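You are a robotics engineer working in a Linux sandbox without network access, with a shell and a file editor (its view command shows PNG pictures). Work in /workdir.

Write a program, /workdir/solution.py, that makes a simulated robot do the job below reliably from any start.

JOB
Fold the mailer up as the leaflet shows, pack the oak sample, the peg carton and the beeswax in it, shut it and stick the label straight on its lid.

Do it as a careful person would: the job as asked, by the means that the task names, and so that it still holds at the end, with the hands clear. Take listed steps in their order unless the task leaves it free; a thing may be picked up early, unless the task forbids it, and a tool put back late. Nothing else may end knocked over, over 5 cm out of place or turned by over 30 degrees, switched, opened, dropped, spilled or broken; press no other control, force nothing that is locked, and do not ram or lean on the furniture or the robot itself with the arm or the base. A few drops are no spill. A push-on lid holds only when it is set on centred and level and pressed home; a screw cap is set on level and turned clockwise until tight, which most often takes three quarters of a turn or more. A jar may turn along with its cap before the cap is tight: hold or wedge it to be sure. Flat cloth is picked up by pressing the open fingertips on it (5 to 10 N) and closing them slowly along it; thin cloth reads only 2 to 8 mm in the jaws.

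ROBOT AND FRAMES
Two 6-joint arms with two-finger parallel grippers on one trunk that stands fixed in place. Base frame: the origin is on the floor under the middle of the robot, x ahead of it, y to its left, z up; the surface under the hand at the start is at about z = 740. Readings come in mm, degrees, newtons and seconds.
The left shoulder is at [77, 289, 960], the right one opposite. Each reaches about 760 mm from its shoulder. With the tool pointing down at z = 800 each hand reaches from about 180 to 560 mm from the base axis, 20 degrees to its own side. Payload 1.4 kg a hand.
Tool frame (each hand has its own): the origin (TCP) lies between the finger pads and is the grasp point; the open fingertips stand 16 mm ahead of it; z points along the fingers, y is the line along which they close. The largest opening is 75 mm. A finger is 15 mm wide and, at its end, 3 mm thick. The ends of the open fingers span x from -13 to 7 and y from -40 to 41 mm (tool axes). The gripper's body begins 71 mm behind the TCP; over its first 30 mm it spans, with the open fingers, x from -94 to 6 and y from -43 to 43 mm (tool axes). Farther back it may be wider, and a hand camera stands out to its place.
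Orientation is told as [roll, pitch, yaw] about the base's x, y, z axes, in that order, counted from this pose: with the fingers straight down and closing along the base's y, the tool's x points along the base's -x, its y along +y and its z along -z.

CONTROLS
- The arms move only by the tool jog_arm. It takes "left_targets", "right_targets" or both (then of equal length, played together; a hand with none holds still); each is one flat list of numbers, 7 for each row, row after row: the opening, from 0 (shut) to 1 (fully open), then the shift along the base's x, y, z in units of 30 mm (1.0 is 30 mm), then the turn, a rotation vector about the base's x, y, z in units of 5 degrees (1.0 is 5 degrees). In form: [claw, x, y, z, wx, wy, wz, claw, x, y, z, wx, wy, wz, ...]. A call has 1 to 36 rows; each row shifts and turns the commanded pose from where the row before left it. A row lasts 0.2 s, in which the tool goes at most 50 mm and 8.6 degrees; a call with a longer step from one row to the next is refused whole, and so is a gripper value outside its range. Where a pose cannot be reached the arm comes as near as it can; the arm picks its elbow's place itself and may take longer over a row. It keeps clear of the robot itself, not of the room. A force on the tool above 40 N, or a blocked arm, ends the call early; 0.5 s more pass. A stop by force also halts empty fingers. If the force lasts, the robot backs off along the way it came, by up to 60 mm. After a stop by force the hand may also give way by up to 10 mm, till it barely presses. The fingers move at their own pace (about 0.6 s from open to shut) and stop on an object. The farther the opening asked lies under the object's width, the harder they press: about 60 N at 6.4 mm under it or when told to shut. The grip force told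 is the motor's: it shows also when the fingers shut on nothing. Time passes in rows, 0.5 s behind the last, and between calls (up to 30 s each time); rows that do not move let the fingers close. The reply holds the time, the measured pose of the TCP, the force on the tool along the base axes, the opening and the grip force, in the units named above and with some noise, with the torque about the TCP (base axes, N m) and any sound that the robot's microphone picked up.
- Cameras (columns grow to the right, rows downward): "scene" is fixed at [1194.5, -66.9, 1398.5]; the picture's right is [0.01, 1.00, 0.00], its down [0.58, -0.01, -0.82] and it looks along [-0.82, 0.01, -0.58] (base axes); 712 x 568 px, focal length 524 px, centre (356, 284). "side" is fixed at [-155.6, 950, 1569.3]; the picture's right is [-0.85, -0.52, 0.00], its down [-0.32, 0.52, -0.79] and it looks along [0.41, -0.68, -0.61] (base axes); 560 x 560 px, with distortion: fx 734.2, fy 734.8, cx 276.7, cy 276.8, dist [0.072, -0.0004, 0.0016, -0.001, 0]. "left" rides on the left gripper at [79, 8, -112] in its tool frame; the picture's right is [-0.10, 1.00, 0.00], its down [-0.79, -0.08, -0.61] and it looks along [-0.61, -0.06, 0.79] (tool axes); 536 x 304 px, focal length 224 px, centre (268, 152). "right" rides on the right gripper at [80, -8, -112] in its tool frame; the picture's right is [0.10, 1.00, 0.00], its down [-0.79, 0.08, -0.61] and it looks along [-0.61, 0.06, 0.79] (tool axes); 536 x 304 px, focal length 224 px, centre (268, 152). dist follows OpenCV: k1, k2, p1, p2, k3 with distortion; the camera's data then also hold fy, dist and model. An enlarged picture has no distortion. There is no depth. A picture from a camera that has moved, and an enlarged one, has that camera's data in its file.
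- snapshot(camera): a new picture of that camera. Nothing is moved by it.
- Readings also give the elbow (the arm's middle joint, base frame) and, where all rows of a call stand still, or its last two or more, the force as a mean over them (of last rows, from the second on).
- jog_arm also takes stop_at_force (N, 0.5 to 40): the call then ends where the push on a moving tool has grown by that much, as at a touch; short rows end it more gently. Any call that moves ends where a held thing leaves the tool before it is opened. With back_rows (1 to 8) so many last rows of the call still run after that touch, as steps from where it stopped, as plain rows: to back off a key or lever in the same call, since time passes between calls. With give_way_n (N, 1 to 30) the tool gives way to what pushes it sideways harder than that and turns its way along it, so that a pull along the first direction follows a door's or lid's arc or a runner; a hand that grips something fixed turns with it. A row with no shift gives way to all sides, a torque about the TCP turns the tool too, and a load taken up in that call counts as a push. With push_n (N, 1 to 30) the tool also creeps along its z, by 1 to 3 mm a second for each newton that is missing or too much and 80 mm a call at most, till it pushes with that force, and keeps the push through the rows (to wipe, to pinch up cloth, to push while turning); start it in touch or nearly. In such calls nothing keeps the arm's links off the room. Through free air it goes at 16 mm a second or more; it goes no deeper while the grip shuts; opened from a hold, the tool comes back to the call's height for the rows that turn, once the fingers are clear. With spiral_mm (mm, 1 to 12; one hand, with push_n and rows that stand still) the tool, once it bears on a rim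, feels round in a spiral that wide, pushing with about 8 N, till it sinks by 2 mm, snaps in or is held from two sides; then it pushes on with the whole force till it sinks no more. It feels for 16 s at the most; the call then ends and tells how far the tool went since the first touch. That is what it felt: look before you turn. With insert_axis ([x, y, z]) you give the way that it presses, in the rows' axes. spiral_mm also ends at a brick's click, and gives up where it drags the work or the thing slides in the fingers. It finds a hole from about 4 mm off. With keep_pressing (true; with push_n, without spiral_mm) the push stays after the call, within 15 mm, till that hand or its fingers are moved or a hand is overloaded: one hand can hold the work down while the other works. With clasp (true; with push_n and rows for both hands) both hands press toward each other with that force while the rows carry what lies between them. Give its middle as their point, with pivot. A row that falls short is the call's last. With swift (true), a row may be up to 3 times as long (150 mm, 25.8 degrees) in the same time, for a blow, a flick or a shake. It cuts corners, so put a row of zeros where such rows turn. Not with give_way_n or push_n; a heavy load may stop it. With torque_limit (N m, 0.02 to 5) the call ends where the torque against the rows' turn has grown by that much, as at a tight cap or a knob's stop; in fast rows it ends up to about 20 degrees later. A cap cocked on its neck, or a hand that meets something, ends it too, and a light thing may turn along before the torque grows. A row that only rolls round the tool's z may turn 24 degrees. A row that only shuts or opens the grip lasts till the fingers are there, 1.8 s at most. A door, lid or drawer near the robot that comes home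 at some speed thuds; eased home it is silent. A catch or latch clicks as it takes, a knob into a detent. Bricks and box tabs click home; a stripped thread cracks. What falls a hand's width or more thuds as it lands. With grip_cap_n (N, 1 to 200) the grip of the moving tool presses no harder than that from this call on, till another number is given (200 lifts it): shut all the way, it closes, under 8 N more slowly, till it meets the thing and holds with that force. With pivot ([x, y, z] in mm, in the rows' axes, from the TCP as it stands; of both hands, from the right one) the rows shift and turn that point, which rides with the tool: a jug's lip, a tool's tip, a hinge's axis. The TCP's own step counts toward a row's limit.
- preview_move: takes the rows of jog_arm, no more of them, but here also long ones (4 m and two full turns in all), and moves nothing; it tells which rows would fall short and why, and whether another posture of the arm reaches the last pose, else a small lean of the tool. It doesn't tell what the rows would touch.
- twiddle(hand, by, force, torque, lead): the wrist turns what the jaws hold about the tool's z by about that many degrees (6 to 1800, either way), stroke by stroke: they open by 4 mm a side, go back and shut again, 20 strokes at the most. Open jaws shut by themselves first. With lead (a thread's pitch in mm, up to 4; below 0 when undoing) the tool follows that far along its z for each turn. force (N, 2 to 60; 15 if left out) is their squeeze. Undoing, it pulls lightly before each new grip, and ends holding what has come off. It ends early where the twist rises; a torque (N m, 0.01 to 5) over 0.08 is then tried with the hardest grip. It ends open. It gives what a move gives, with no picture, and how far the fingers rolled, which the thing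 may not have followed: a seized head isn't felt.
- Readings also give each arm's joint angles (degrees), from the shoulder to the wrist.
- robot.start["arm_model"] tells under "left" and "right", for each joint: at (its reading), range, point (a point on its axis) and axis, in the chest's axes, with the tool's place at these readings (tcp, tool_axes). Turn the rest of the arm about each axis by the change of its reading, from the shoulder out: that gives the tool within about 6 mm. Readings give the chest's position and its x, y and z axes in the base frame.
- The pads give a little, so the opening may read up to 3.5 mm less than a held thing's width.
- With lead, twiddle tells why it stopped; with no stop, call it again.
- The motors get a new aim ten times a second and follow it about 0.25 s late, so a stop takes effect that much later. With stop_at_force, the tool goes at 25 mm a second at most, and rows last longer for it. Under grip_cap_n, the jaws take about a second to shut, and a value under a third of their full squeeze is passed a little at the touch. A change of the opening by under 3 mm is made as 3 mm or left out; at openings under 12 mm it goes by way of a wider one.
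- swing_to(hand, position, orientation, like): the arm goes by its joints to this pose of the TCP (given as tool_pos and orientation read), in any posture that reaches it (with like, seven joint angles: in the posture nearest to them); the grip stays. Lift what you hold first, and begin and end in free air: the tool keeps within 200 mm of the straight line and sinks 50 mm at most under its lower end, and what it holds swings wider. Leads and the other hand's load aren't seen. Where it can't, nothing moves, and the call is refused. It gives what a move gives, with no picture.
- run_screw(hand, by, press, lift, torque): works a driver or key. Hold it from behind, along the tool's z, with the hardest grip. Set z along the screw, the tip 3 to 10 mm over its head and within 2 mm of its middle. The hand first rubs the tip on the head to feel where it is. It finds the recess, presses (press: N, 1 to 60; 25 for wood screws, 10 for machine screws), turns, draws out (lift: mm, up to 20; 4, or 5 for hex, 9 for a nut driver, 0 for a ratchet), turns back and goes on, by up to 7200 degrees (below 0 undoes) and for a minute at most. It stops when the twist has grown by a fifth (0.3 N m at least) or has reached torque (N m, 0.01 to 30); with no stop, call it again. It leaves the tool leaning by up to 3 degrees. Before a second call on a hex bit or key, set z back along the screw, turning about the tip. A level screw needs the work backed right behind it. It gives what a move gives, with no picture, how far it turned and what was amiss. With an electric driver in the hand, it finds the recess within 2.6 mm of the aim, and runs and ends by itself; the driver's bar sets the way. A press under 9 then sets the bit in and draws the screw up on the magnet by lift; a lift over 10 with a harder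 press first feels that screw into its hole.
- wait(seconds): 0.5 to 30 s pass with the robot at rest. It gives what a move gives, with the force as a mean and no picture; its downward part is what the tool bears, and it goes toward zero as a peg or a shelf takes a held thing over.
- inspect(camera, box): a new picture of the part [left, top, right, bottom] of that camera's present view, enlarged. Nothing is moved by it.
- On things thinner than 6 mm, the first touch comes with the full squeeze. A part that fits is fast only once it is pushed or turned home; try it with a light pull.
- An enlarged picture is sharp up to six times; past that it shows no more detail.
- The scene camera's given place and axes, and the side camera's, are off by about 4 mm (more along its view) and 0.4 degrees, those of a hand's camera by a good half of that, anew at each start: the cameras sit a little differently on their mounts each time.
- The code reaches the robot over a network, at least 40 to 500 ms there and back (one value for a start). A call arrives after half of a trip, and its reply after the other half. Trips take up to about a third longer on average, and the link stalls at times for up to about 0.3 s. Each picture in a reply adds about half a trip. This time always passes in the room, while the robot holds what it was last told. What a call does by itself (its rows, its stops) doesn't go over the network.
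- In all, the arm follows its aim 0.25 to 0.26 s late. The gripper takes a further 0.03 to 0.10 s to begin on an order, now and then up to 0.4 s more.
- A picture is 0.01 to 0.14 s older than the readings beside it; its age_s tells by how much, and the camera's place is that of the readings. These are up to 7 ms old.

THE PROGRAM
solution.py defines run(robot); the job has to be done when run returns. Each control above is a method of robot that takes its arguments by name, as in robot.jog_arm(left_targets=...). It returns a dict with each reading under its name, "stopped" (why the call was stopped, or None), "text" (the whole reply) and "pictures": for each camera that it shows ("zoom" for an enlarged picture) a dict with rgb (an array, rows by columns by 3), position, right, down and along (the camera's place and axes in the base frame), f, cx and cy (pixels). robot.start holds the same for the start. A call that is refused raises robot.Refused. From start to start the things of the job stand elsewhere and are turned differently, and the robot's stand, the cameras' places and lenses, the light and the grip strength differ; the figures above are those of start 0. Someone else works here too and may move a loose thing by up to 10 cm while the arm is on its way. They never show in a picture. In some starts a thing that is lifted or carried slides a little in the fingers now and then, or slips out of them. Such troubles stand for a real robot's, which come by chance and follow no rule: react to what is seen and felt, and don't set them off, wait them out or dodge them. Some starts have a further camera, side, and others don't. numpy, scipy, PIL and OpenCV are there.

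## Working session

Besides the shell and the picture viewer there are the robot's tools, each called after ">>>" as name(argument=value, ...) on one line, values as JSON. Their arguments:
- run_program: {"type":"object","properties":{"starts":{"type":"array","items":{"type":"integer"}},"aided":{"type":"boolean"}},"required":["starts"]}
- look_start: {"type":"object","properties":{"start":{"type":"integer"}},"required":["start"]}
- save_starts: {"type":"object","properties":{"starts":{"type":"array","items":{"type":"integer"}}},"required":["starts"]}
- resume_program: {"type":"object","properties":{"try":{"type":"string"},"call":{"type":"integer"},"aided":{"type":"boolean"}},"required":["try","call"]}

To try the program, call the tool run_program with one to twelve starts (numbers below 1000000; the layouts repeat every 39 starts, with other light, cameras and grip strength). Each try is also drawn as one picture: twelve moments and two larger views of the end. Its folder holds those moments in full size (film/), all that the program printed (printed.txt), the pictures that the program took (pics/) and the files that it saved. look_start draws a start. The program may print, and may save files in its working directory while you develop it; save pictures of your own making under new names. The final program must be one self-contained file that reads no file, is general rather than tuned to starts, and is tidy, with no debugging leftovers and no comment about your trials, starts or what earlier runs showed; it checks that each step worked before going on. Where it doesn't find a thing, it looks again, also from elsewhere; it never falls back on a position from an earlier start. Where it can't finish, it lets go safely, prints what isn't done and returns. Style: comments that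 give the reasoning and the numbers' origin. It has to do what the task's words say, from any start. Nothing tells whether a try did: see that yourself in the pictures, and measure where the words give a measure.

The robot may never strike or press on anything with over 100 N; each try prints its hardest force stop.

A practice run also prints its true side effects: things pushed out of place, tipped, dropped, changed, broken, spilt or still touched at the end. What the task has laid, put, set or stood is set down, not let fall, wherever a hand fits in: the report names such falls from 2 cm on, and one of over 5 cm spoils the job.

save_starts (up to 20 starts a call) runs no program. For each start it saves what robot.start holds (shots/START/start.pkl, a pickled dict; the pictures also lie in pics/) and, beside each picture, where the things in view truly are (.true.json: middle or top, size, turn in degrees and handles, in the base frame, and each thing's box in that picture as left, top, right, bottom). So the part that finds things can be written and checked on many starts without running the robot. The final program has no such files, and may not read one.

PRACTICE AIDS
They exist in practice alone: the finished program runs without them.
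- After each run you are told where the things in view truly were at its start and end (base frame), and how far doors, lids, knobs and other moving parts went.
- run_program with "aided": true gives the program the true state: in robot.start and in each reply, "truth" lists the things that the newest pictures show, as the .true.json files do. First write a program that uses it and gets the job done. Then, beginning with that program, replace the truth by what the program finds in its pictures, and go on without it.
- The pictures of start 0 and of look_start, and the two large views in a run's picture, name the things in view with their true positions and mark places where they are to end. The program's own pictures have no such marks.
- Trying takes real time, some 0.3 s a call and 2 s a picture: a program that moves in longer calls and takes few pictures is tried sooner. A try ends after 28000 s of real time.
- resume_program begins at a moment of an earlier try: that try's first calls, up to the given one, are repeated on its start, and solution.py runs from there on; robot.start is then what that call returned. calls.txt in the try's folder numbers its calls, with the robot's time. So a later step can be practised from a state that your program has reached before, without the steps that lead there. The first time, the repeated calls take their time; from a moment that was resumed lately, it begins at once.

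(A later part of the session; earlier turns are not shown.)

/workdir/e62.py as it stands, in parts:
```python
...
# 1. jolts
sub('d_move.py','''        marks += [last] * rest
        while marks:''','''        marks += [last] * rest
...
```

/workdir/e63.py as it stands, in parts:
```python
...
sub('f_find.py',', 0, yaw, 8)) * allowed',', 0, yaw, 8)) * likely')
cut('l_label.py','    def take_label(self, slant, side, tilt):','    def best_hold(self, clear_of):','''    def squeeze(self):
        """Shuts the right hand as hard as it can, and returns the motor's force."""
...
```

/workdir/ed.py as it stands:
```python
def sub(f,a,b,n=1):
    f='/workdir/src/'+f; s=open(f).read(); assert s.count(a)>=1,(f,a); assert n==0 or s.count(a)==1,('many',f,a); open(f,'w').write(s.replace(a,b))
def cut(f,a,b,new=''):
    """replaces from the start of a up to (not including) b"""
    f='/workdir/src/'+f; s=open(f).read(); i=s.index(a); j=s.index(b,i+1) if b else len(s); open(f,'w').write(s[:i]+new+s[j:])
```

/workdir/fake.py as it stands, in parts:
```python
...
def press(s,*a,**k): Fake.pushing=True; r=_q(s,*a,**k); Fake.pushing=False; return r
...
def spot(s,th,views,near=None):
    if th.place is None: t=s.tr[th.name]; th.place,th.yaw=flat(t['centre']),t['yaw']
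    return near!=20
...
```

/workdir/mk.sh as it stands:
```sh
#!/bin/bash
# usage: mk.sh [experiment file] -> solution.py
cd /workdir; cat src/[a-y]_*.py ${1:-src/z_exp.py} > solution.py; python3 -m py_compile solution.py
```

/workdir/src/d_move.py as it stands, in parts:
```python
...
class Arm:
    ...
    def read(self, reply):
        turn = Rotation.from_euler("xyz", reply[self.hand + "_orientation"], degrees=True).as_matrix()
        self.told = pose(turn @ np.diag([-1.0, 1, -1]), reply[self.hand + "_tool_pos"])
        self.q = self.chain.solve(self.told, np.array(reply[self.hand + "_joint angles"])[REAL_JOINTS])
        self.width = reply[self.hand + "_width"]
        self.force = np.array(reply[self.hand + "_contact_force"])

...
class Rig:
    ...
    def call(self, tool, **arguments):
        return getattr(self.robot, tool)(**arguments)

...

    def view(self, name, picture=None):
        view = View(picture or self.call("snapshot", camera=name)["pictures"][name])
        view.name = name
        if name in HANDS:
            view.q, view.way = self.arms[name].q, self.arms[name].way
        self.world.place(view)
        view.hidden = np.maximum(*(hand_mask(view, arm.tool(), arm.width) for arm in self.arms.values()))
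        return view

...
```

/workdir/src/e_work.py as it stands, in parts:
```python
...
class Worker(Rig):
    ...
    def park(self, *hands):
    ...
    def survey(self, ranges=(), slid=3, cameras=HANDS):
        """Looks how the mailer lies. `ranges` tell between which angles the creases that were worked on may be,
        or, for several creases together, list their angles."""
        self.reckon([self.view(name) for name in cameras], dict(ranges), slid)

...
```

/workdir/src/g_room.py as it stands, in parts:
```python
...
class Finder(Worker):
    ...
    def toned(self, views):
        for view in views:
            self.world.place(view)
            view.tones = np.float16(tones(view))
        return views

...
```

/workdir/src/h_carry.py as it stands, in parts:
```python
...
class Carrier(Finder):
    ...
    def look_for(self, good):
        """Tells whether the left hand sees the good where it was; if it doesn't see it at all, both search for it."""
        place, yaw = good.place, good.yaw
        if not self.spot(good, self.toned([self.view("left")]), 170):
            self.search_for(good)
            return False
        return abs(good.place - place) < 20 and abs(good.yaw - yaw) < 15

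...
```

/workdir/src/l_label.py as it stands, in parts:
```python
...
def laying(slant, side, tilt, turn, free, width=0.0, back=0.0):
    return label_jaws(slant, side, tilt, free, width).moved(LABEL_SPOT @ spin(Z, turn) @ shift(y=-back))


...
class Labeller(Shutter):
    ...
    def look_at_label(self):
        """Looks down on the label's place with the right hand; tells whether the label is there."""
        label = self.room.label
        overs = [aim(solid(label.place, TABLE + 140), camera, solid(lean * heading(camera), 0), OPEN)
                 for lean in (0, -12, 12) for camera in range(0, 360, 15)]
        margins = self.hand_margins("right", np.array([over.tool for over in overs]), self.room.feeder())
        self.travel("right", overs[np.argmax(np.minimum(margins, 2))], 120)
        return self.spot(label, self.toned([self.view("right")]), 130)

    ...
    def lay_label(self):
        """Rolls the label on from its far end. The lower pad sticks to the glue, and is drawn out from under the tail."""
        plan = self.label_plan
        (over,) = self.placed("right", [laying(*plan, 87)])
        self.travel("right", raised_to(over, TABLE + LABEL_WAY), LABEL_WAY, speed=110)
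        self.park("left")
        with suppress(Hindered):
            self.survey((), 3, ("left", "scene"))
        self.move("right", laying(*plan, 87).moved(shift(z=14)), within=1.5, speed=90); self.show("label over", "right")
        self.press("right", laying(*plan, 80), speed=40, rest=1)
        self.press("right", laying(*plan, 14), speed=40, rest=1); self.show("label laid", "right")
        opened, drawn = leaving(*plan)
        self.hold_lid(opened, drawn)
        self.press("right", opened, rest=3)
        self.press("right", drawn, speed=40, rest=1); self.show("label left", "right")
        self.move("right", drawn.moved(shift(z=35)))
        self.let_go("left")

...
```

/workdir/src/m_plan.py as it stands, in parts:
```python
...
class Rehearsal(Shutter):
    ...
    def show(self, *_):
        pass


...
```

>>> resume_program(try="062_start17", call=430, aided=true)

```text
start 17: the program ran to its end; ended at 769 s after 32 calls; force stops 0; side effects: none; picture: runs/065_start17/film.png
truly, at the start (base frame, mm): mailer middle [422.0, 64.0, 741.0], turned -92.0 degrees; oak sample middle [657.0, 313.0, 748.0], turned -9.0 degrees; mailer inside top [426.0, 64.0, 743.0], turned -92.0 degrees; peg carton middle [612.0, 409.0, 748.0], turned 5.0 degrees; beeswax middle [412.0, 384.0, 748.0], turned -107.0 degrees; label middle [576.0, -281.0, 815.0], turned -121.0 degrees; mailer right front ear middle [326.0, -49.0, 741.0], turned to -0.0 degrees (shut 90.0, open 0.0); mailer front wall middle [329.0, 67.0, 741.0], turned to -0.0 degrees (shut 90.0, open 0.0); mailer right outer wall middle [418.0, -64.0, 741.0], turned to -0.0 degrees (shut 90.0, open 0.0); mailer right wall top middle [417.0, -102.0, 741.0], turned to 0.0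 degrees (shut 90.0, open 0.0); mailer right inner wall middle [415.0, -139.0, 741.0], turned to 0.0 degrees (shut 90.0, open 0.0); mailer left front ear middle [334.0, 183.0, 741.0], turned to -0.0 degrees (shut 90.0, open 0.0); mailer left inner wall middle [429.0, 267.0, 741.0], turned to 0.0 degrees (shut 90.0, open 0.0); mailer left wall top middle [428.0, 230.0, 741.0], turned to 0.0 degrees (shut 90.0, open 0.0); mailer left outer wall middle [426.0, 192.0, 741.0], turned to -0.0 degrees (shut 90.0, open 0.0); mailer right back ear middle [510.0, -55.0, 741.0], turned to 0.0 degrees (shut 90.0, open 0.0)
truly, at the end (base frame, mm): mailer middle [389.0, 10.0, 741.0], turned -90.0 degrees; oak sample middle [392.0, 22.0, 751.0], turned -90.0 degrees; mailer inside top [393.0, 10.0, 743.0], turned -90.0 degrees; peg carton middle [612.0, 409.0, 748.0], turned 5.0 degrees; beeswax middle [415.0, 387.0, 748.0], turned -102.0 degrees; label middle [576.0, -281.0, 815.0], turned -121.0 degrees; mailer left wall top middle [389.0, 100.0, 811.0], turned to 80.4 degrees (shut 90.0, open 0.0); mailer left inner wall middle [389.0, 96.0, 778.0], turned to 99.0 degrees (shut 90.0, open 0.0); mailer lid middle [478.0, 10.0, 860.0], turned to -29.7 degrees (shut 90.0, open 0.0); mailer left outer wall middle [389.0, 103.0, 776.0], turned to 89.7 degrees (shut 90.0, open 0.0); mailer back wall middle [449.0, 10.0, 776.0], turned to 89.2 degrees (shut 90.0, open 0.0); mailer left back ear middle [422.0, 100.0, 775.0], turned to 89.5 degrees (shut 90.0, open 0.0); mailer front wall middle [330.0, 10.0, 776.0], turned to 89.3 degrees (shut 90.0, open 0.0); mailer left front ear middle [356.0, 100.0, 775.0], turned to 89.5 degrees (shut 90.0, open 0.0); mailer left lid wing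 middle [478.0, 117.0, 860.0], turned to 1.1 degrees (shut 90.0, open 0.0); mailer right wall top middle [389.0, -80.0, 811.0], turned to 80.5 degrees (shut 90.0, open 0.0)
truly, parts that move: mailer right front ear turns from 90 (shut) to 0 (open) degrees: -0 at the start, -0 to 172 on the way, 89.5 at the end; mailer front wall turns from 90 (shut) to 0 (open) degrees: -0 at the start, -1.7 to 92.3 on the way, 89.3 at the end; mailer right outer wall turns from 90 (shut) to 0 (open) degrees: -0 at the start, -2.4 to 90.4 on the way, 89.7 at the end; mailer right wall top turns from 90 (shut) to 0 (open) degrees: 0 at the start, -0.3 to 98.3 on the way, 80.5 at the end; mailer right inner wall turns from 90 (shut) to 0 (open) degrees: 0 at the start, -0.1 to 104.3 on the way, 98.9 at the end; mailer left front ear turns from 90 (shut) to 0 (open) degrees: -0 at the start, -0 to 172 on the way, 89.5 at the end; mailer left inner wall turns from 90 (shut) to 0 (open) degrees: 0 at the start, -0.1 to 106 on the way, 99 at the end; mailer left wall top turns from 90 (shut) to 0 (open) degrees: 0 at the start, -0.3 to 98.1 on the way, 80.4 at the end
```

```bash
cd /workdir && grep -v " look " runs/065_*/log.txt | cut -c1-220 | head -60
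```

```text
resumed /workdir/ckpt/17_bring-the-box_721.7.pkl 721.7
jog told [609.3 317.8 848.3] [ -2.2  58.2  48.4  50.8  85.6 -13.6] cmd [607.9 322.8 838.5] [ -2.4  59.7  47.5  51.3  86.4 -13.4] [-2.1, 58.2, 0.0, 48.3, 50.8, 85.6, -13.6]
  t 729.4 [609.3 318.  848.4]
   seen 435 oak sample 0.74 667+308j 171 err 10.3 -5.5 0.4 z=748 tilt=0
  t 729.4 [609.2 318.  848.2]
   seen 436 oak sample 0.74 667+308j 171 err 10.1 -5.4 0.2 z=748 tilt=0
  t 729.4 [609.2 318.  848.2]
   seen 437 oak sample 0.77 667+308j 171 err 10.1 -5.3 0.1 z=748 tilt=0
  t 729.4 [609.2 318.  848.1]
   seen 438 oak sample 0.77 667+308j 171 err 9.9 -5.3 0.1 z=748 tilt=0
   seen 439 oak sample 0.77 667+308j 171 err 10.3 -5.2 0.2 z=748 tilt=0
jog told [634.2 310.9 796.2] [ -1.2  74.1  28.9  55.5  86.7 -11.4] cmd [634.7 310.4 792.9] [ -1.   75.3  27.2  56.3  87.5 -11.2] [-1.2, 74.5, 0.0, 28.0, 56.0, 86.7, -11.4]
  t 733.1 [634.7 311.  796.9]
   seen 441 oak sample 0.62 626+312j 172 err -30.5 -1.0 0.8 z=748 tilt=0
  t 733.1 [636.9 311.5 798.2]
   seen 442 oak sample 0.66 640+311j 172 err -16.7 -2.2 0.8 z=748 tilt=0
  t 733.1 [636.2 311.2 797.1]
   seen 443 oak sample 0.65 674+307j 171 err 16.9 -6.0 0.4 z=748 tilt=0
  t 733.1 [636.  311.2 796.9]
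   seen 444 oak sample 0.67 676+307j 171 err 18.7 -6.0 0.2 z=748 tilt=0
   seen 445 oak sample 0.68 676+307j 171 err 18.5 -5.9 0.2 z=748 tilt=0
450 t=743 gripped: l [-300  279    5] err[ 3 -3 -3] w51.8 g15 F[  1 -11   3] M=389,10,741,-90,0 rwt=80 rfe=90 row=90 riw=99 rbe=90 lbe=90
456 t=761 set: l [-3 -3  7] err[-3 -3 -3] w51.8 g15 F[-2 -2  6] M=389,10,741,-90,0 fw=89 bw=89 liw=99 low=90 lfe=90 lbe=90 lwt=80 riw=99 row=90 rfe=90
   seen 461 oak sample 0.92 392+12j 90 err 0.1 -10.0 -0.2 z=751 tilt=0
== pack 0 done at call 462 t=769
END 462 768.8 cpu 3 wall 40 MB 137
```

```bash
cd /workdir && python3 - <<'F'
from ed import *
sub('d_move.py','''    def view(self, name, picture=None):''','''    def steady_view(self, hand):
        """A nearly straight arm goes on settling for a second, by degrees that the readings don't show."""
        self.arms[hand].read(self.call("wait", seconds=1.2))
        return self.view(hand)

    def view(self, name, picture=None):''')
sub('h_carry.py','''self.spot(good, self.toned([self.view("left")]), 170)''','''self.spot(good, self.toned([self.steady_view("left")]), 170)''')
sub('l_label.py','''self.toned([self.view("right")]), 130)''','''self.toned([self.steady_view("right")]), 130)''')
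sub('l_label.py','''        self.park("left")
        with suppress(Hindered):
            self.survey((), 3, ("left", "scene"))
''','''        with suppress(Hindered):
            self.survey((), 3, ("left", *self.fixed))
''')
sub('l_label.py','''        self.press("right", laying(*plan, 80), speed=40, rest=1)
        self.press("right", laying(*plan, 14), speed=40, rest=1); self.show("label laid", "right")
''','''        # Once the glue has touched, drawing the hand back would take the box along.
        for free in (80, 14):
            with suppress(Hindered):
                self.press("right", laying(*plan, free), speed=40, rest=1); self.show("label laid", "right")
''')
F
export OMP_NUM_THREADS=1; ./mk.sh && V=9 python3 fake.py 9 | cut -c1-200 | tail -5
```

```text
   474 ['l bar 13 (0.4) #0 w4'] < 474 t=802 folded
   475 ['l bar 13 (0.5) #0 w4'] < 475 t=806 opened
label plan (np.float64(0.008), np.float64(0.0), -1, np.int64(55), np.int64(45), 0) < 496 t=848 label pinched
   510 ['r bar 17 (0.6) #4 w4'] < 510 t=873 label left
END 526 909.1999999999997 cpu 24 wall 23 MB 331 < 
```

>>> run_program(starts=[16,20,22,23,24,25,26,28,29,30,31,33], aided=true)

```text
start 16: the program ran to its end; ended at 661 s after 446 calls; force stops 0; side effects: none; picture: runs/066_start16/film.png
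truly, at the start (base frame, mm): mailer middle [424.0, -99.0, 741.0], turned -89.0 degrees; oak sample middle [545.0, 312.0, 748.0], turned -171.0 degrees; mailer inside top [428.0, -99.0, 743.0], turned -89.0 degrees; peg carton middle [301.0, 313.0, 748.0], turned -142.0 degrees; beeswax middle [489.0, 189.0, 748.0], turned -122.0 degrees; label middle [284.0, -401.0, 815.0], turned -88.0 degrees; mailer front wall middle [331.0, -101.0, 741.0], turned to 0.0 degrees (shut 90.0, open 0.0); mailer left front ear middle [330.0, 16.0, 741.0], turned to -0.0 degrees (shut 90.0, open 0.0); mailer right front ear middle [335.0, -217.0, 741.0], turned to -0.0 degrees (shut 90.0, open 0.0); mailer left outer wall middle [422.0, 29.0, 741.0], turned to -0.0 degrees (shut 90.0, open 0.0); mailer right outer wall middle [427.0, -227.0, 741.0], turned to -0.0 degrees (shut 90.0, open 0.0); mailer left wall top middle [421.0, 67.0, 741.0], turned to 0.0 degrees (shut 90.0, open 0.0); mailer right wall top middle [428.0, -265.0, 741.0], turned to 0.0 degrees (shut 90.0, open 0.0); mailer back wall middle [518.0, -97.0, 741.0], turned to -0.0 degrees (shut 90.0, open 0.0); mailer left inner wall middle [420.0, 104.0, 741.0], turned to 0.0 degrees (shut 90.0, open 0.0); mailer left back ear middle [514.0, 19.0, 741.0], turned to 0.0 degrees (shut 90.0, open 0.0)
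truly, at the end (base frame, mm): mailer middle [393.0, -140.0, 755.0], turned -39.0 degrees; oak sample middle [545.0, 312.0, 748.0], turned -171.0 degrees; mailer inside top [395.0, -137.0, 755.0], turned -39.0 degrees; peg carton middle [301.0, 313.0, 748.0], turned -142.0 degrees; beeswax middle [442.0, 254.0, 748.0], turned -110.0 degrees; label middle [284.0, -401.0, 815.0], turned -88.0 degrees; label feeder middle [317.0, -400.0, 777.0], turned -88.0 degrees; mailer right front ear middle [432.0, -234.0, 810.0], turned to 91.4 degrees (shut 90.0, open 0.0); mailer front wall middle [347.0, -197.0, 799.0], turned to 50.1 degrees (shut 90.0, open 0.0); mailer left lid wing middle [420.0, 67.0, 758.0], turned to -0.4 degrees (shut 90.0, open 0.0); mailer right wall top middle [504.0, -211.0, 814.0], turned to 36.6 degrees (shut 90.0, open 0.0); mailer right inner wall middle [481.0, -189.0, 830.0], turned to 64.5 degrees (shut 90.0, open 0.0); mailer right outer wall middle [484.0, -205.0, 783.0], turned to 56.4 degrees (shut 90.0, open 0.0); mailer left back ear middle [357.0, 1.0, 754.0], turned to 2.1 degrees (shut 90.0, open 0.0); mailer left front ear middle [287.0, -119.0, 810.0], turned to 77.1 degrees (shut 90.0, open 0.0); mailer left inner wall middle [239.0, -11.0, 776.0], turned to 0.6 degrees (shut 90.0, open 0.0)
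truly, parts that move: mailer front wall turns from 90 (shut) to 0 (open) degrees: 0 at the start, -2 to 92.3 on the way, 50.1 at the end; mailer left front ear turns from 90 (shut) to 0 (open) degrees: -0 at the start, -0 to 172 on the way, 77.1 at the end; mailer right front ear turns from 90 (shut) to 0 (open) degrees: -0 at the start, -0 to 172 on the way, 91.4 at the end; mailer left outer wall turns from 90 (shut) to 0 (open) degrees: -0 at the start, -5 to 47.1 on the way, 10.9 at the end; mailer right outer wall turns from 90 (shut) to 0 (open) degrees: -0 at the start, -5 to 106.8 on the way, 56.4 at the end; mailer left wall top turns from 90 (shut) to 0 (open) degrees: 0 at the start, -1.6 to 9.7 on the way, 0.4 at the end; mailer right wall top turns from 90 (shut) to 0 (open) degrees: 0 at the start, -1 to 76 on the way, 36.6 at the end; mailer back wall turns from 90 (shut) to 0 (open) degrees: -0 at the start, -0.1 to 92.3 on the way, 34.4 at the end

start 20: the program ran to its end; ended at 1365 s after 719 calls; force stops 0; side effects: none; picture: runs/066_start20/film.png
truly, at the start (base frame, mm): mailer middle [511.0, -18.0, 741.0], turned 8.0 degrees; oak sample middle [526.0, 396.0, 748.0], turned -82.0 degrees; mailer inside top [511.0, -14.0, 743.0], turned 8.0 degrees; peg carton middle [339.0, 399.0, 748.0], turned -168.0 degrees; beeswax middle [338.0, 262.0, 748.0], turned -155.0 degrees; label middle [487.0, -371.0, 815.0], turned -86.0 degrees; mailer left inner wall middle [310.0, -46.0, 741.0], turned to 0.0 degrees (shut 90.0, open 0.0); mailer left wall top middle [347.0, -41.0, 741.0], turned to 0.0 degrees (shut 90.0, open 0.0); mailer left outer wall middle [385.0, -35.0, 741.0], turned to -0.0 degrees (shut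 90.0, open 0.0); mailer left front ear middle [409.0, -125.0, 741.0], turned to -0.0 degrees (shut 90.0, open 0.0); mailer left back ear middle [383.0, 58.0, 741.0], turned to 0.0 degrees (shut 90.0, open 0.0); mailer front wall middle [524.0, -110.0, 741.0], turned to 0.0 degrees (shut 90.0, open 0.0); mailer left lid wing middle [379.0, 151.0, 741.0], turned to 0.0 degrees (shut 90.0, open 0.0); mailer tuck flap middle [474.0, 253.0, 741.0], turned to -0.0 degrees (shut 90.0, open 0.0); mailer back wall middle [498.0, 75.0, 741.0], turned to -0.0 degrees (shut 90.0, open 0.0); mailer lid middle [486.0, 166.0, 741.0], turned to -0.0 degrees (shut 90.0, open 0.0)
truly, at the end (base frame, mm): label middle [393.0, -16.0, 810.0], turned -86.0 degrees; mailer right wall top middle [400.0, -90.0, 811.0], turned to 88.6 degrees (shut 90.0, open 0.0); mailer left wall top middle [388.0, 90.0, 810.0], turned to 92.9 degrees (shut 90.0, open 0.0); mailer right outer wall middle [401.0, -93.0, 776.0], turned to 89.6 degrees (shut 90.0, open 0.0); mailer left outer wall middle [388.0, 93.0, 776.0], turned to 89.6 degrees (shut 90.0, open 0.0); mailer right inner wall middle [400.0, -86.0, 777.0], turned to 90.8 degrees (shut 90.0, open 0.0); mailer right lid wing middle [401.0, -80.0, 783.0], turned to 94.8 degrees (shut 90.0, open 0.0); mailer left inner wall middle [389.0, 86.0, 776.0], turned to 86.5 degrees (shut 90.0, open 0.0); mailer left lid wing middle [390.0, 79.0, 783.0], turned to 95.8 degrees (shut 90.0, open 0.0); mailer lid middle [395.0, 0.0, 808.0], turned to 91.2 degrees (shut 90.0, open 0.0); label feeder middle [520.0, -368.0, 777.0], turned -86.0 degrees; mailer front wall middle [335.0, -4.0, 776.0], turned to 89.3 degrees (shut 90.0, open 0.0); mailer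 back wall middle [453.0, 4.0, 776.0], turned to 91.1 degrees (shut 90.0, open 0.0); mailer leaflet middle [760.0, 313.0, 873.0], turned -89.0 degrees
truly, parts that move: mailer left inner wall turns from 90 (shut) to 0 (open) degrees: 0 at the start, -0.9 to 102.1 on the way, 86.5 at the end; mailer left wall top turns from 90 (shut) to 0 (open) degrees: 0 at the start, -1.1 to 98.2 on the way, 92.9 at the end; mailer left outer wall turns from 90 (shut) to 0 (open) degrees: -0 at the start, -4.7 to 90.4 on the way, 89.6 at the end; mailer left front ear turns from 90 (shut) to 0 (open) degrees: -0 at the start, -0 to 172 on the way, 89.5 at the end; mailer left back ear turns from 90 (shut) to 0 (open) degrees: 0 at the start, 0 to 172 on the way, 90.1 at the end; mailer front wall turns from 90 (shut) to 0 (open) degrees: 0 at the start, -1.2 to 92.3 on the way, 89.3 at the end; mailer left lid wing turns from 90 (shut) to 0 (open) degrees: 0 at the start, 0 to 172 on the way, 95.8 at the end; mailer tuck flap turns from 90 (shut) to 0 (open) degrees: -0 at the start, -0 to 115.2 on the way, 88.2 at the end

start 22: the program ran to its end; ended at 993 s after 635 calls; force stops 0; side effects: none; picture: runs/066_start22/film.png
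truly, at the start (base frame, mm): mailer middle [420.0, -109.0, 741.0], turned -68.0 degrees; oak sample middle [579.0, 243.0, 748.0], turned 108.0 degrees; mailer inside top [424.0, -107.0, 743.0], turned -68.0 degrees; peg carton middle [527.0, 339.0, 748.0], turned 176.0 degrees; beeswax middle [416.0, 220.0, 748.0], turned 131.0 degrees; label middle [598.0, -356.0, 815.0], turned -127.0 degrees; mailer front wall middle [334.0, -144.0, 741.0], turned to 0.0 degrees (shut 90.0, open 0.0); mailer left front ear middle [291.0, -36.0, 741.0], turned to -0.0 degrees (shut 90.0, open 0.0); mailer left outer wall middle [372.0, 10.0, 741.0], turned to -0.0 degrees (shut 90.0, open 0.0); mailer left wall top middle [358.0, 45.0, 741.0], turned to 0.0 degrees (shut 90.0, open 0.0); mailer right front ear middle [379.0, -251.0, 741.0], turned to -0.0 degrees (shut 90.0, open 0.0); mailer left inner wall middle [344.0, 79.0, 741.0], turned to 0.0 degrees (shut 90.0, open 0.0); mailer back wall middle [507.0, -73.0, 741.0], turned to -0.0 degrees (shut 90.0, open 0.0); mailer right outer wall middle [468.0, -227.0, 741.0], turned to -0.0 degrees (shut 90.0, open 0.0); mailer left back ear middle [462.0, 34.0, 741.0], turned to 0.0 degrees (shut 90.0, open 0.0); mailer right wall top middle [483.0, -262.0, 741.0], turned to 0.0 degrees (shut 90.0, open 0.0)
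truly, at the end (base frame, mm): mailer middle [384.0, -9.0, 741.0], turned -86.0 degrees; label middle [378.0, -37.0, 810.0], turned -86.0 degrees; mailer right wall top middle [391.0, -99.0, 811.0], turned to 84.5 degrees (shut 90.0, open 0.0); mailer left wall top middle [377.0, 81.0, 811.0], turned to 84.0 degrees (shut 90.0, open 0.0); mailer right outer wall middle [391.0, -102.0, 776.0], turned to 89.6 degrees (shut 90.0, open 0.0); mailer left outer wall middle [377.0, 84.0, 776.0], turned to 89.6 degrees (shut 90.0, open 0.0); mailer right inner wall middle [391.0, -95.0, 777.0], turned to 94.9 degrees (shut 90.0, open 0.0); mailer left inner wall middle [377.0, 77.0, 777.0], turned to 95.4 degrees (shut 90.0, open 0.0); mailer right lid wing middle [392.0, -89.0, 783.0], turned to 93.0 degrees (shut 90.0, open 0.0); mailer left lid wing middle [379.0, 71.0, 783.0], turned to 93.3 degrees (shut 90.0, open 0.0); mailer lid middle [384.0, -9.0, 808.0], turned to 91.3 degrees (shut 90.0, open 0.0); mailer front wall middle [325.0, -14.0, 776.0], turned to 88.9 degrees (shut 90.0, open 0.0); mailer back wall middle [442.0, -4.0, 776.0], turned to 91.0 degrees (shut 90.0, open 0.0); label feeder middle [624.0, -376.0, 777.0], turned -127.0 degrees; mailer leaflet middle [805.0, 241.0, 873.0], turned -89.0 degrees
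truly, parts that move: mailer front wall turns from 90 (shut) to 0 (open) degrees: 0 at the start, -0.9 to 92.3 on the way, 88.9 at the end; mailer left front ear turns from 90 (shut) to 0 (open) degrees: -0 at the start, -0 to 172 on the way, 89.5 at the end; mailer left outer wall turns from 90 (shut) to 0 (open) degrees: -0 at the start, -3.4 to 90.4 on the way, 89.6 at the end; mailer left wall top turns from 90 (shut) to 0 (open) degrees: 0 at the start, -0.8 to 97.9 on the way, 84 at the end; mailer right front ear turns from 90 (shut) to 0 (open) degrees: -0 at the start, -0 to 172 on the way, 89.5 at the end; mailer left inner wall turns from 90 (shut) to 0 (open) degrees: 0 at the start, -0.4 to 104.2 on the way, 95.4 at the end; mailer back wall turns from 90 (shut) to 0 (open) degrees: -0 at the start, -0.5 to 92.3 on the way, 91 at the end; mailer right outer wall turns from 90 (shut) to 0 (open) degrees: -0 at the start, -2.1 to 90.4 on the way, 89.6 at the end

start 23: the program ran to its end; ended at 1213 s after 678 calls; force stops 0; side effects: none; picture: runs/066_start23/film.png
truly, at the start (base frame, mm): mailer middle [463.0, -32.0, 741.0], turned -33.0 degrees; oak sample middle [539.0, 371.0, 748.0], turned -66.0 degrees; mailer inside top [465.0, -29.0, 743.0], turned -33.0 degrees; peg carton middle [343.0, 204.0, 748.0], turned 103.0 degrees; beeswax middle [426.0, 386.0, 748.0], turned -12.0 degrees; label middle [328.0, -346.0, 815.0], turned -69.0 degrees; mailer left front ear middle [315.0, -46.0, 741.0], turned to -0.0 degrees (shut 90.0, open 0.0); mailer front wall middle [412.0, -110.0, 741.0], turned to 0.0 degrees (shut 90.0, open 0.0); mailer left back ear middle [416.0, 108.0, 741.0], turned to 0.0 degrees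 (shut 90.0, open 0.0); mailer left inner wall middle [293.0, 79.0, 741.0], turned to 0.0 degrees (shut 90.0, open 0.0); mailer left lid wing middle [475.0, 182.0, 741.0], turned to 0.0 degrees (shut 90.0, open 0.0); mailer left outer wall middle [356.0, 38.0, 741.0], turned to -0.0 degrees (shut 90.0, open 0.0); mailer left wall top middle [325.0, 58.0, 741.0], turned to -0.0 degrees (shut 90.0, open 0.0); mailer right front ear middle [510.0, -173.0, 741.0], turned to -0.0 degrees (shut 90.0, open 0.0); label feeder middle [359.0, -335.0, 777.0], turned -69.0 degrees; mailer back wall middle [515.0, 46.0, 741.0], turned to -0.0 degrees (shut 90.0, open 0.0)
truly, at the end (base frame, mm): label middle [381.0, -9.0, 810.0], turned -93.0 degrees; mailer left wall top middle [393.0, 100.0, 811.0], turned to 89.9 degrees (shut 90.0, open 0.0); mailer right wall top middle [383.0, -80.0, 811.0], turned to 80.9 degrees (shut 90.0, open 0.0); mailer left outer wall middle [393.0, 103.0, 776.0], turned to 89.6 degrees (shut 90.0, open 0.0); mailer right outer wall middle [383.0, -84.0, 776.0], turned to 89.7 degrees (shut 90.0, open 0.0); mailer left inner wall middle [393.0, 96.0, 777.0], turned to 89.5 degrees (shut 90.0, open 0.0); mailer right inner wall middle [383.0, -76.0, 778.0], turned to 98.5 degrees (shut 90.0, open 0.0); mailer left lid wing middle [393.0, 90.0, 783.0], turned to 94.2 degrees (shut 90.0, open 0.0); label feeder middle [359.0, -335.0, 777.0], turned -69.0 degrees; mailer lid middle [388.0, 10.0, 808.0], turned to 91.1 degrees (shut 90.0, open 0.0); mailer front wall middle [329.0, 13.0, 776.0], turned to 89.3 degrees (shut 90.0, open 0.0); mailer back wall middle [446.0, 7.0, 776.0], turned to 91.1 degrees (shut 90.0, open 0.0); mailer leaflet middle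 [812.0, 364.0, 873.0], turned -89.0 degrees
truly, parts that move: mailer left front ear turns from 90 (shut) to 0 (open) degrees: -0 at the start, -0 to 172 on the way, 89.5 at the end; mailer front wall turns from 90 (shut) to 0 (open) degrees: 0 at the start, -1.4 to 92.3 on the way, 89.3 at the end; mailer left back ear turns from 90 (shut) to 0 (open) degrees: 0 at the start, 0 to 172 on the way, 89.5 at the end; mailer left inner wall turns from 90 (shut) to 0 (open) degrees: 0 at the start, -0.6 to 107.6 on the way, 89.5 at the end; mailer left lid wing turns from 90 (shut) to 0 (open) degrees: 0 at the start, -0.2 to 172 on the way, 94.2 at the end; mailer left outer wall turns from 90 (shut) to 0 (open) degrees: -0 at the start, -3.5 to 90.4 on the way, 89.6 at the end; mailer left wall top turns from 90 (shut) to 0 (open) degrees: -0 at the start, -0.9 to 98.1 on the way, 89.9 at the end; mailer right front ear turns from 90 (shut) to 0 (open) degrees: -0 at the start, -0 to 172 on the way, 90.9 at the end

start 24: the program ran to its end; ended at 1105 s after 653 calls; force stops 0; side effects: none; picture: runs/066_start24/film.png
truly, at the start (base frame, mm): mailer middle [277.0, -68.0, 741.0], turned -83.0 degrees; oak sample middle [293.0, 281.0, 748.0], turned 8.0 degrees; mailer inside top [281.0, -67.0, 743.0], turned -83.0 degrees; peg carton middle [535.0, 316.0, 748.0], turned -19.0 degrees; beeswax middle [428.0, 171.0, 748.0], turned -105.0 degrees; label middle [421.0, -391.0, 815.0], turned -76.0 degrees; mailer back wall middle [370.0, -57.0, 741.0], turned to -0.0 degrees (shut 90.0, open 0.0); mailer right outer wall middle [292.0, -195.0, 741.0], turned to -0.0 degrees (shut 90.0, open 0.0); mailer right back ear middle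 [382.0, -172.0, 741.0], turned to 0.0 degrees (shut 90.0, open 0.0); mailer right wall top middle [296.0, -232.0, 741.0], turned to 0.0 degrees (shut 90.0, open 0.0); mailer front wall middle [184.0, -78.0, 741.0], turned to 0.0 degrees (shut 90.0, open 0.0); mailer right front ear middle [199.0, -194.0, 741.0], turned to -0.0 degrees (shut 90.0, open 0.0); mailer lid middle [461.0, -46.0, 741.0], turned to -0.0 degrees (shut 90.0, open 0.0); mailer right inner wall middle [300.0, -269.0, 741.0], turned to 0.0 degrees (shut 90.0, open 0.0); mailer right lid wing middle [474.0, -153.0, 741.0], turned to 0.0 degrees (shut 90.0, open 0.0); mailer left back ear middle [355.0, 59.0, 741.0], turned to 0.0 degrees (shut 90.0, open 0.0)
truly, at the end (base frame, mm): mailer middle [392.0, 9.0, 741.0], turned -91.0 degrees; label middle [385.0, -10.0, 810.0], turned -90.0 degrees; mailer left wall top middle [393.0, 99.0, 811.0], turned to 84.0 degrees (shut 90.0, open 0.0); mailer right wall top middle [391.0, -82.0, 811.0], turned to 86.8 degrees (shut 90.0, open 0.0); mailer left outer wall middle [394.0, 102.0, 776.0], turned to 89.6 degrees (shut 90.0, open 0.0); mailer left inner wall middle [393.0, 95.0, 777.0], turned to 95.3 degrees (shut 90.0, open 0.0); mailer right outer wall middle [391.0, -85.0, 776.0], turned to 89.6 degrees (shut 90.0, open 0.0); mailer right inner wall middle [391.0, -78.0, 777.0], turned to 92.6 degrees (shut 90.0, open 0.0); mailer lid middle [393.0, 9.0, 808.0], turned to 91.1 degrees (shut 90.0, open 0.0); label feeder middle [453.0, -383.0, 777.0], turned -76.0 degrees; mailer front wall middle [333.0, 9.0, 776.0], turned to 89.3 degrees (shut 90.0, open 0.0); mailer back wall middle [451.0, 8.0, 776.0], turned to 91.1 degrees (shut 90.0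, open 0.0); mailer leaflet middle [720.0, 321.0, 873.0], turned -91.0 degrees
truly, parts that move: mailer back wall turns from 90 (shut) to 0 (open) degrees: -0 at the start, -0.1 to 92.3 on the way, 91.1 at the end; mailer right outer wall turns from 90 (shut) to 0 (open) degrees: -0 at the start, -5.1 to 90.4 on the way, 89.6 at the end; mailer right back ear turns from 90 (shut) to 0 (open) degrees: 0 at the start, 0 to 172 on the way, 89.5 at the end; mailer right wall top turns from 90 (shut) to 0 (open) degrees: 0 at the start, -1.3 to 98 on the way, 86.8 at the end; mailer front wall turns from 90 (shut) to 0 (open) degrees: 0 at the start, -1.9 to 92.3 on the way, 89.3 at the end; mailer right front ear turns from 90 (shut) to 0 (open) degrees: -0 at the start, -0 to 172 on the way, 89.5 at the end; mailer lid turns from 90 (shut) to 0 (open) degrees: -0 at the start, -63.1 to 91.3 on the way, 91.1 at the end; mailer right inner wall turns from 90 (shut) to 0 (open) degrees: 0 at the start, -1 to 102.8 on the way, 92.6 at the end

start 25: the program ran to its end; ended at 1113 s after 610 calls; force stops 1, the hardest at 40 N; side effects: none; picture: runs/066_start25/film.png
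truly, at the start (base frame, mm): mailer middle [405.0, -4.0, 741.0], turned -104.0 degrees; oak sample middle [526.0, 335.0, 748.0], turned -73.0 degrees; mailer inside top [409.0, -5.0, 743.0], turned -104.0 degrees; peg carton middle [276.0, 287.0, 748.0], turned -89.0 degrees; beeswax middle [357.0, 331.0, 748.0], turned -154.0 degrees; label middle [263.0, -355.0, 815.0], turned -83.0 degrees; label feeder middle [296.0, -351.0, 777.0], turned -83.0 degrees; mailer left front ear middle [344.0, 131.0, 741.0], turned to -0.0 degrees (shut 90.0, open 0.0); mailer left inner wall middle [455.0, 193.0, 741.0], turned to 0.0 degrees (shut 90.0, open 0.0); mailer left wall top middle [446.0, 157.0, 741.0], turned to 0.0 degrees (shut 90.0, open 0.0); mailer left outer wall middle [436.0, 120.0, 741.0], turned to -0.0 degrees (shut 90.0, open 0.0); mailer right inner wall middle [355.0, -201.0, 741.0], turned to 0.0 degrees (shut 90.0, open 0.0); mailer right wall top middle [364.0, -165.0, 741.0], turned to 0.0 degrees (shut 90.0, open 0.0); mailer front wall middle [314.0, 19.0, 741.0], turned to 0.0 degrees (shut 90.0, open 0.0); mailer left back ear middle [523.0, 86.0, 741.0], turned to 0.0 degrees (shut 90.0, open 0.0); mailer right outer wall middle [373.0, -128.0, 741.0], turned to -0.0 degrees (shut 90.0, open 0.0)
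truly, at the end (base frame, mm): label middle [384.0, -45.0, 810.0], turned -88.0 degrees; mailer right wall top middle [386.0, -112.0, 811.0], turned to 87.3 degrees (shut 90.0, open 0.0); mailer left wall top middle [378.0, 68.0, 811.0], turned to 88.6 degrees (shut 90.0, open 0.0); mailer right outer wall middle [386.0, -116.0, 776.0], turned to 89.6 degrees (shut 90.0, open 0.0); mailer left outer wall middle [378.0, 71.0, 776.0], turned to 89.6 degrees (shut 90.0, open 0.0); mailer right inner wall middle [386.0, -109.0, 777.0], turned to 92.1 degrees (shut 90.0, open 0.0); mailer left inner wall middle [378.0, 64.0, 777.0], turned to 90.8 degrees (shut 90.0, open 0.0); label feeder middle [296.0, -351.0, 777.0], turned -83.0 degrees; mailer lid middle [382.0, -22.0, 808.0], turned to 91.1 degrees (shut 90.0, open 0.0); mailer front wall middle [323.0, -25.0, 776.0], turned to 89.3 degrees (shut 90.0, open 0.0); mailer leaflet middle [705.0, 324.0, 873.0], turned -89.0 degrees
truly, parts that move: mailer left front ear turns from 90 (shut) to 0 (open) degrees: -0 at the start, -0 to 172 on the way, 89.5 at the end; mailer left inner wall turns from 90 (shut) to 0 (open) degrees: 0 at the start, -1 to 105.4 on the way, 90.8 at the end; mailer left wall top turns from 90 (shut) to 0 (open) degrees: 0 at the start, -1.3 to 98.2 on the way, 88.6 at the end; mailer left outer wall turns from 90 (shut) to 0 (open) degrees: -0 at the start, -4.5 to 90.4 on the way, 89.6 at the end; mailer right inner wall turns from 90 (shut) to 0 (open) degrees: 0 at the start, -0.6 to 106.2 on the way, 92.1 at the end; mailer right wall top turns from 90 (shut) to 0 (open) degrees: 0 at the start, -0.9 to 98.2 on the way, 87.3 at the end; mailer front wall turns from 90 (shut) to 0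 (open) degrees: 0 at the start, -0.9 to 92.3 on the way, 89.3 at the end; mailer left back ear turns from 90 (shut) to 0 (open) degrees: 0 at the start, 0 to 172 on the way, 89.5 at the end

start 26: the program ran to its end; ended at 1183 s after 670 calls; force stops 0; side effects: none; picture: runs/066_start26/film.png
truly, at the start (base frame, mm): mailer middle [348.0, -21.0, 741.0], turned -84.0 degrees; oak sample middle [524.0, 297.0, 748.0], turned -127.0 degrees; mailer inside top [352.0, -20.0, 743.0], turned -84.0 degrees; peg carton middle [390.0, 302.0, 748.0], turned -164.0 degrees; beeswax middle [256.0, 285.0, 748.0], turned 32.0 degrees; label middle [474.0, -247.0, 815.0], turned -81.0 degrees; mailer front wall middle [255.0, -30.0, 741.0], turned to 0.0 degrees (shut 90.0, open 0.0); mailer right front ear middle [268.0, -146.0, 741.0], turned to -0.0 degrees (shut 90.0, open 0.0); mailer left front ear middle [244.0, 86.0, 741.0], turned to -0.0 degrees (shut 90.0, open 0.0); mailer left inner wall middle [327.0, 181.0, 741.0], turned to 0.0 degrees (shut 90.0, open 0.0); mailer right outer wall middle [361.0, -148.0, 741.0], turned to -0.0 degrees (shut 90.0, open 0.0); mailer left outer wall middle [334.0, 107.0, 741.0], turned to -0.0 degrees (shut 90.0, open 0.0); mailer left wall top middle [331.0, 144.0, 741.0], turned to 0.0 degrees (shut 90.0, open 0.0); mailer back wall middle [441.0, -11.0, 741.0], turned to -0.0 degrees (shut 90.0, open 0.0); mailer right wall top middle [365.0, -186.0, 741.0], turned to 0.0 degrees (shut 90.0, open 0.0); mailer right back ear middle [451.0, -127.0, 741.0], turned to 0.0 degrees (shut 90.0, open 0.0)
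truly, at the end (base frame, mm): label middle [386.0, -13.0, 810.0], turned -93.0 degrees; mailer right wall top middle [383.0, -86.0, 811.0], turned to 88.3 degrees (shut 90.0, open 0.0); mailer left wall top middle [392.0, 95.0, 811.0], turned to 86.4 degrees (shut 90.0, open 0.0); mailer right outer wall middle [383.0, -89.0, 776.0], turned to 89.6 degrees (shut 90.0, open 0.0); mailer left outer wall middle [392.0, 98.0, 776.0], turned to 89.6 degrees (shut 90.0, open 0.0); mailer right inner wall middle [383.0, -82.0, 777.0], turned to 91.1 degrees (shut 90.0, open 0.0); mailer right lid wing middle [385.0, -76.0, 783.0], turned to 93.6 degrees (shut 90.0, open 0.0); mailer left inner wall middle [391.0, 91.0, 777.0], turned to 93.0 degrees (shut 90.0, open 0.0); label feeder middle [507.0, -242.0, 777.0], turned -81.0 degrees; mailer lid middle [388.0, 4.0, 808.0], turned to 91.2 degrees (shut 90.0, open 0.0); mailer back wall middle [446.0, 2.0, 776.0], turned to 91.1 degrees (shut 90.0, open 0.0); mailer front wall middle [328.0, 7.0, 776.0], turned to 89.3 degrees (shut 90.0, open 0.0); mailer leaflet middle [711.0, 343.0, 873.0], turned -88.0 degrees
truly, parts that move: mailer front wall turns from 90 (shut) to 0 (open) degrees: 0 at the start, -1.8 to 92.3 on the way, 89.3 at the end; mailer right front ear turns from 90 (shut) to 0 (open) degrees: -0 at the start, -0 to 172 on the way, 89.8 at the end; mailer left front ear turns from 90 (shut) to 0 (open) degrees: -0 at the start, -0 to 172 on the way, 89.5 at the end; mailer left inner wall turns from 90 (shut) to 0 (open) degrees: 0 at the start, 0 to 104.5 on the way, 93 at the end; mailer right outer wall turns from 90 (shut) to 0 (open) degrees: -0 at the start, -3.9 to 90.4 on the way, 89.6 at the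 end; mailer left outer wall turns from 90 (shut) to 0 (open) degrees: -0 at the start, -2.2 to 90.4 on the way, 89.6 at the end; mailer left wall top turns from 90 (shut) to 0 (open) degrees: 0 at the start, -0.1 to 98.2 on the way, 86.4 at the end; mailer back wall turns from 90 (shut) to 0 (open) degrees: -0 at the start, -0.2 to 92.3 on the way, 91.1 at the end

start 28: the program ran to its end; ended at 1015 s after 635 calls; force stops 0; side effects: none; picture: runs/066_start28/film.png
truly, at the start (base frame, mm): mailer middle [347.0, 0.0, 741.0], turned -96.0 degrees; oak sample middle [306.0, 309.0, 748.0], turned 99.0 degrees; mailer inside top [351.0, 0.0, 743.0], turned -96.0 degrees; peg carton middle [489.0, 365.0, 748.0], turned 147.0 degrees; beeswax middle [277.0, 187.0, 748.0], turned -63.0 degrees; label middle [475.0, -380.0, 815.0], turned -98.0 degrees; mailer right front ear middle [243.0, -106.0, 741.0], turned to -0.0 degrees (shut 90.0, open 0.0); mailer front wall middle [254.0, 10.0, 741.0], turned to 0.0 degrees (shut 90.0, open 0.0); mailer right outer wall middle [334.0, -127.0, 741.0], turned to -0.0 degrees (shut 90.0, open 0.0); mailer right wall top middle [330.0, -165.0, 741.0], turned to 0.0 degrees (shut 90.0, open 0.0); mailer left front ear middle [267.0, 125.0, 741.0], turned to -0.0 degrees (shut 90.0, open 0.0); mailer right inner wall middle [326.0, -202.0, 741.0], turned to 0.0 degrees (shut 90.0, open 0.0); mailer left wall top middle [364.0, 165.0, 741.0], turned to 0.0 degrees (shut 90.0, open 0.0); mailer left inner wall middle [367.0, 202.0, 741.0], turned to 0.0 degrees (shut 90.0, open 0.0); mailer left outer wall middle [360.0, 127.0, 741.0], turned to -0.0 degrees (shut 90.0, open 0.0); mailer right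 back ear middle [427.0, -125.0, 741.0], turned to 0.0 degrees (shut 90.0, open 0.0)
truly, at the end (base frame, mm): label middle [383.0, -43.0, 810.0], turned -90.0 degrees; mailer right wall top middle [386.0, -115.0, 811.0], turned to 82.5 degrees (shut 90.0, open 0.0); mailer left wall top middle [387.0, 66.0, 810.0], turned to 91.5 degrees (shut 90.0, open 0.0); mailer right outer wall middle [386.0, -118.0, 776.0], turned to 89.6 degrees (shut 90.0, open 0.0); mailer left outer wall middle [387.0, 69.0, 776.0], turned to 89.6 degrees (shut 90.0, open 0.0); mailer right inner wall middle [386.0, -111.0, 777.0], turned to 96.9 degrees (shut 90.0, open 0.0); mailer left inner wall middle [387.0, 62.0, 776.0], turned to 87.9 degrees (shut 90.0, open 0.0); mailer left lid wing middle [388.0, 56.0, 783.0], turned to 93.1 degrees (shut 90.0, open 0.0); mailer lid middle [387.0, -24.0, 808.0], turned to 91.1 degrees (shut 90.0, open 0.0); label feeder middle [507.0, -385.0, 777.0], turned -98.0 degrees; mailer front wall middle [327.0, -24.0, 776.0], turned to 89.3 degrees (shut 90.0, open 0.0); mailer back wall middle [445.0, -25.0, 776.0], turned to 91.1 degrees (shut 90.0, open 0.0); mailer leaflet middle [733.0, 311.0, 873.0], turned -86.0 degrees
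truly, parts that move: mailer right front ear turns from 90 (shut) to 0 (open) degrees: -0 at the start, -0 to 172 on the way, 89.6 at the end; mailer front wall turns from 90 (shut) to 0 (open) degrees: 0 at the start, -0.8 to 92.3 on the way, 89.3 at the end; mailer right outer wall turns from 90 (shut) to 0 (open) degrees: -0 at the start, -2.9 to 90.4 on the way, 89.6 at the end; mailer right wall top turns from 90 (shut) to 0 (open) degrees: 0 at the start, -0.4 to 98.2 on the way, 82.5 at the end; mailer left front ear turns from 90 (shut) to 0 (open) degrees: -0 at the start, -0 to 172 on the way, 89.5 at the end; mailer right inner wall turns from 90 (shut) to 0 (open) degrees: 0 at the start, -0.1 to 103.5 on the way, 96.9 at the end; mailer left wall top turns from 90 (shut) to 0 (open) degrees: 0 at the start, -1 to 98.2 on the way, 91.5 at the end; mailer left inner wall turns from 90 (shut) to 0 (open) degrees: 0 at the start, -0.7 to 103.4 on the way, 87.9 at the end

start 29: the program ran to its end; ended at 1094 s after 645 calls; force stops 0; side effects: none; picture: runs/066_start29/film.png
truly, at the start (base frame, mm): mailer middle [325.0, -38.0, 741.0], turned -94.0 degrees; oak sample middle [384.0, 273.0, 748.0], turned 105.0 degrees; mailer inside top [329.0, -38.0, 743.0], turned -94.0 degrees; peg carton middle [279.0, 333.0, 748.0], turned 91.0 degrees; beeswax middle [206.0, 231.0, 748.0], turned -158.0 degrees; label middle [257.0, -419.0, 815.0], turned -114.0 degrees; mailer left inner wall middle [339.0, 165.0, 741.0], turned to 0.0 degrees (shut 90.0, open 0.0); mailer right outer wall middle [316.0, -166.0, 741.0], turned to -0.0 degrees (shut 90.0, open 0.0); mailer left wall top middle [337.0, 128.0, 741.0], turned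 to 0.0 degrees (shut 90.0, open 0.0); mailer right front ear middle [225.0, -147.0, 741.0], turned to -0.0 degrees (shut 90.0, open 0.0); mailer front wall middle [232.0, -31.0, 741.0], turned to 0.0 degrees (shut 90.0, open 0.0); mailer right wall top middle [314.0, -203.0, 741.0], turned to 0.0 degrees (shut 90.0, open 0.0); mailer right back ear middle [409.0, -160.0, 741.0], turned to 0.0 degrees (shut 90.0, open 0.0); mailer back wall middle [419.0, -44.0, 741.0], turned to -0.0 degrees (shut 90.0, open 0.0); mailer left outer wall middle [334.0, 90.0, 741.0], turned to -0.0 degrees (shut 90.0, open 0.0); mailer right inner wall middle [311.0, -240.0, 741.0], turned to 0.0 degrees (shut 90.0, open 0.0)
truly, at the end (base frame, mm): label middle [385.0, -22.0, 810.0], turned -92.0 degrees; mailer right wall top middle [385.0, -87.0, 811.0], turned to 88.3 degrees (shut 90.0, open 0.0); mailer left wall top middle [392.0, 93.0, 811.0], turned to 86.9 degrees (shut 90.0, open 0.0); mailer right outer wall middle [385.0, -91.0, 776.0], turned to 89.6 degrees (shut 90.0, open 0.0); mailer left outer wall middle [392.0, 96.0, 776.0], turned to 89.6 degrees (shut 90.0, open 0.0); mailer right inner wall middle [385.0, -83.0, 777.0], turned to 91.1 degrees (shut 90.0, open 0.0); mailer left inner wall middle [392.0, 89.0, 777.0], turned to 92.4 degrees (shut 90.0, open 0.0); mailer left lid wing middle [393.0, 83.0, 783.0], turned to 94.8 degrees (shut 90.0, open 0.0); mailer lid middle [389.0, 3.0, 808.0], turned to 91.1 degrees (shut 90.0, open 0.0); mailer front wall middle [329.0, 5.0, 776.0], turned to 89.3 degrees (shut 90.0, open 0.0); mailer back wall middle [447.0, 1.0, 776.0], turned to 91.1 degrees (shut 90.0, open 0.0); label feeder middle [287.0, -432.0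, 777.0], turned -114.0 degrees; mailer leaflet middle [689.0, 252.0, 873.0], turned -94.0 degrees
truly, parts that move: mailer left inner wall turns from 90 (shut) to 0 (open) degrees: 0 at the start, -0.6 to 104.9 on the way, 92.4 at the end; mailer right outer wall turns from 90 (shut) to 0 (open) degrees: -0 at the start, -3.6 to 90.4 on the way, 89.6 at the end; mailer left wall top turns from 90 (shut) to 0 (open) degrees: 0 at the start, -1 to 98.2 on the way, 86.9 at the end; mailer right front ear turns from 90 (shut) to 0 (open) degrees: -0 at the start, -0 to 172 on the way, 89.5 at the end; mailer front wall turns from 90 (shut) to 0 (open) degrees: 0 at the start, -1 to 92.3 on the way, 89.3 at the end; mailer right wall top turns from 90 (shut) to 0 (open) degrees: 0 at the start, -0.8 to 98.1 on the way, 88.3 at the end; mailer right back ear turns from 90 (shut) to 0 (open) degrees: 0 at the start, 0 to 172 on the way, 89.5 at the end; mailer back wall turns from 90 (shut) to 0 (open) degrees: -0 at the start, -0.4 to 92.3 on the way, 91.1 at the end

start 30: the program ran to its end; ended at 1213 s after 702 calls; force stops 0; side effects: none; picture: runs/066_start30/film.png
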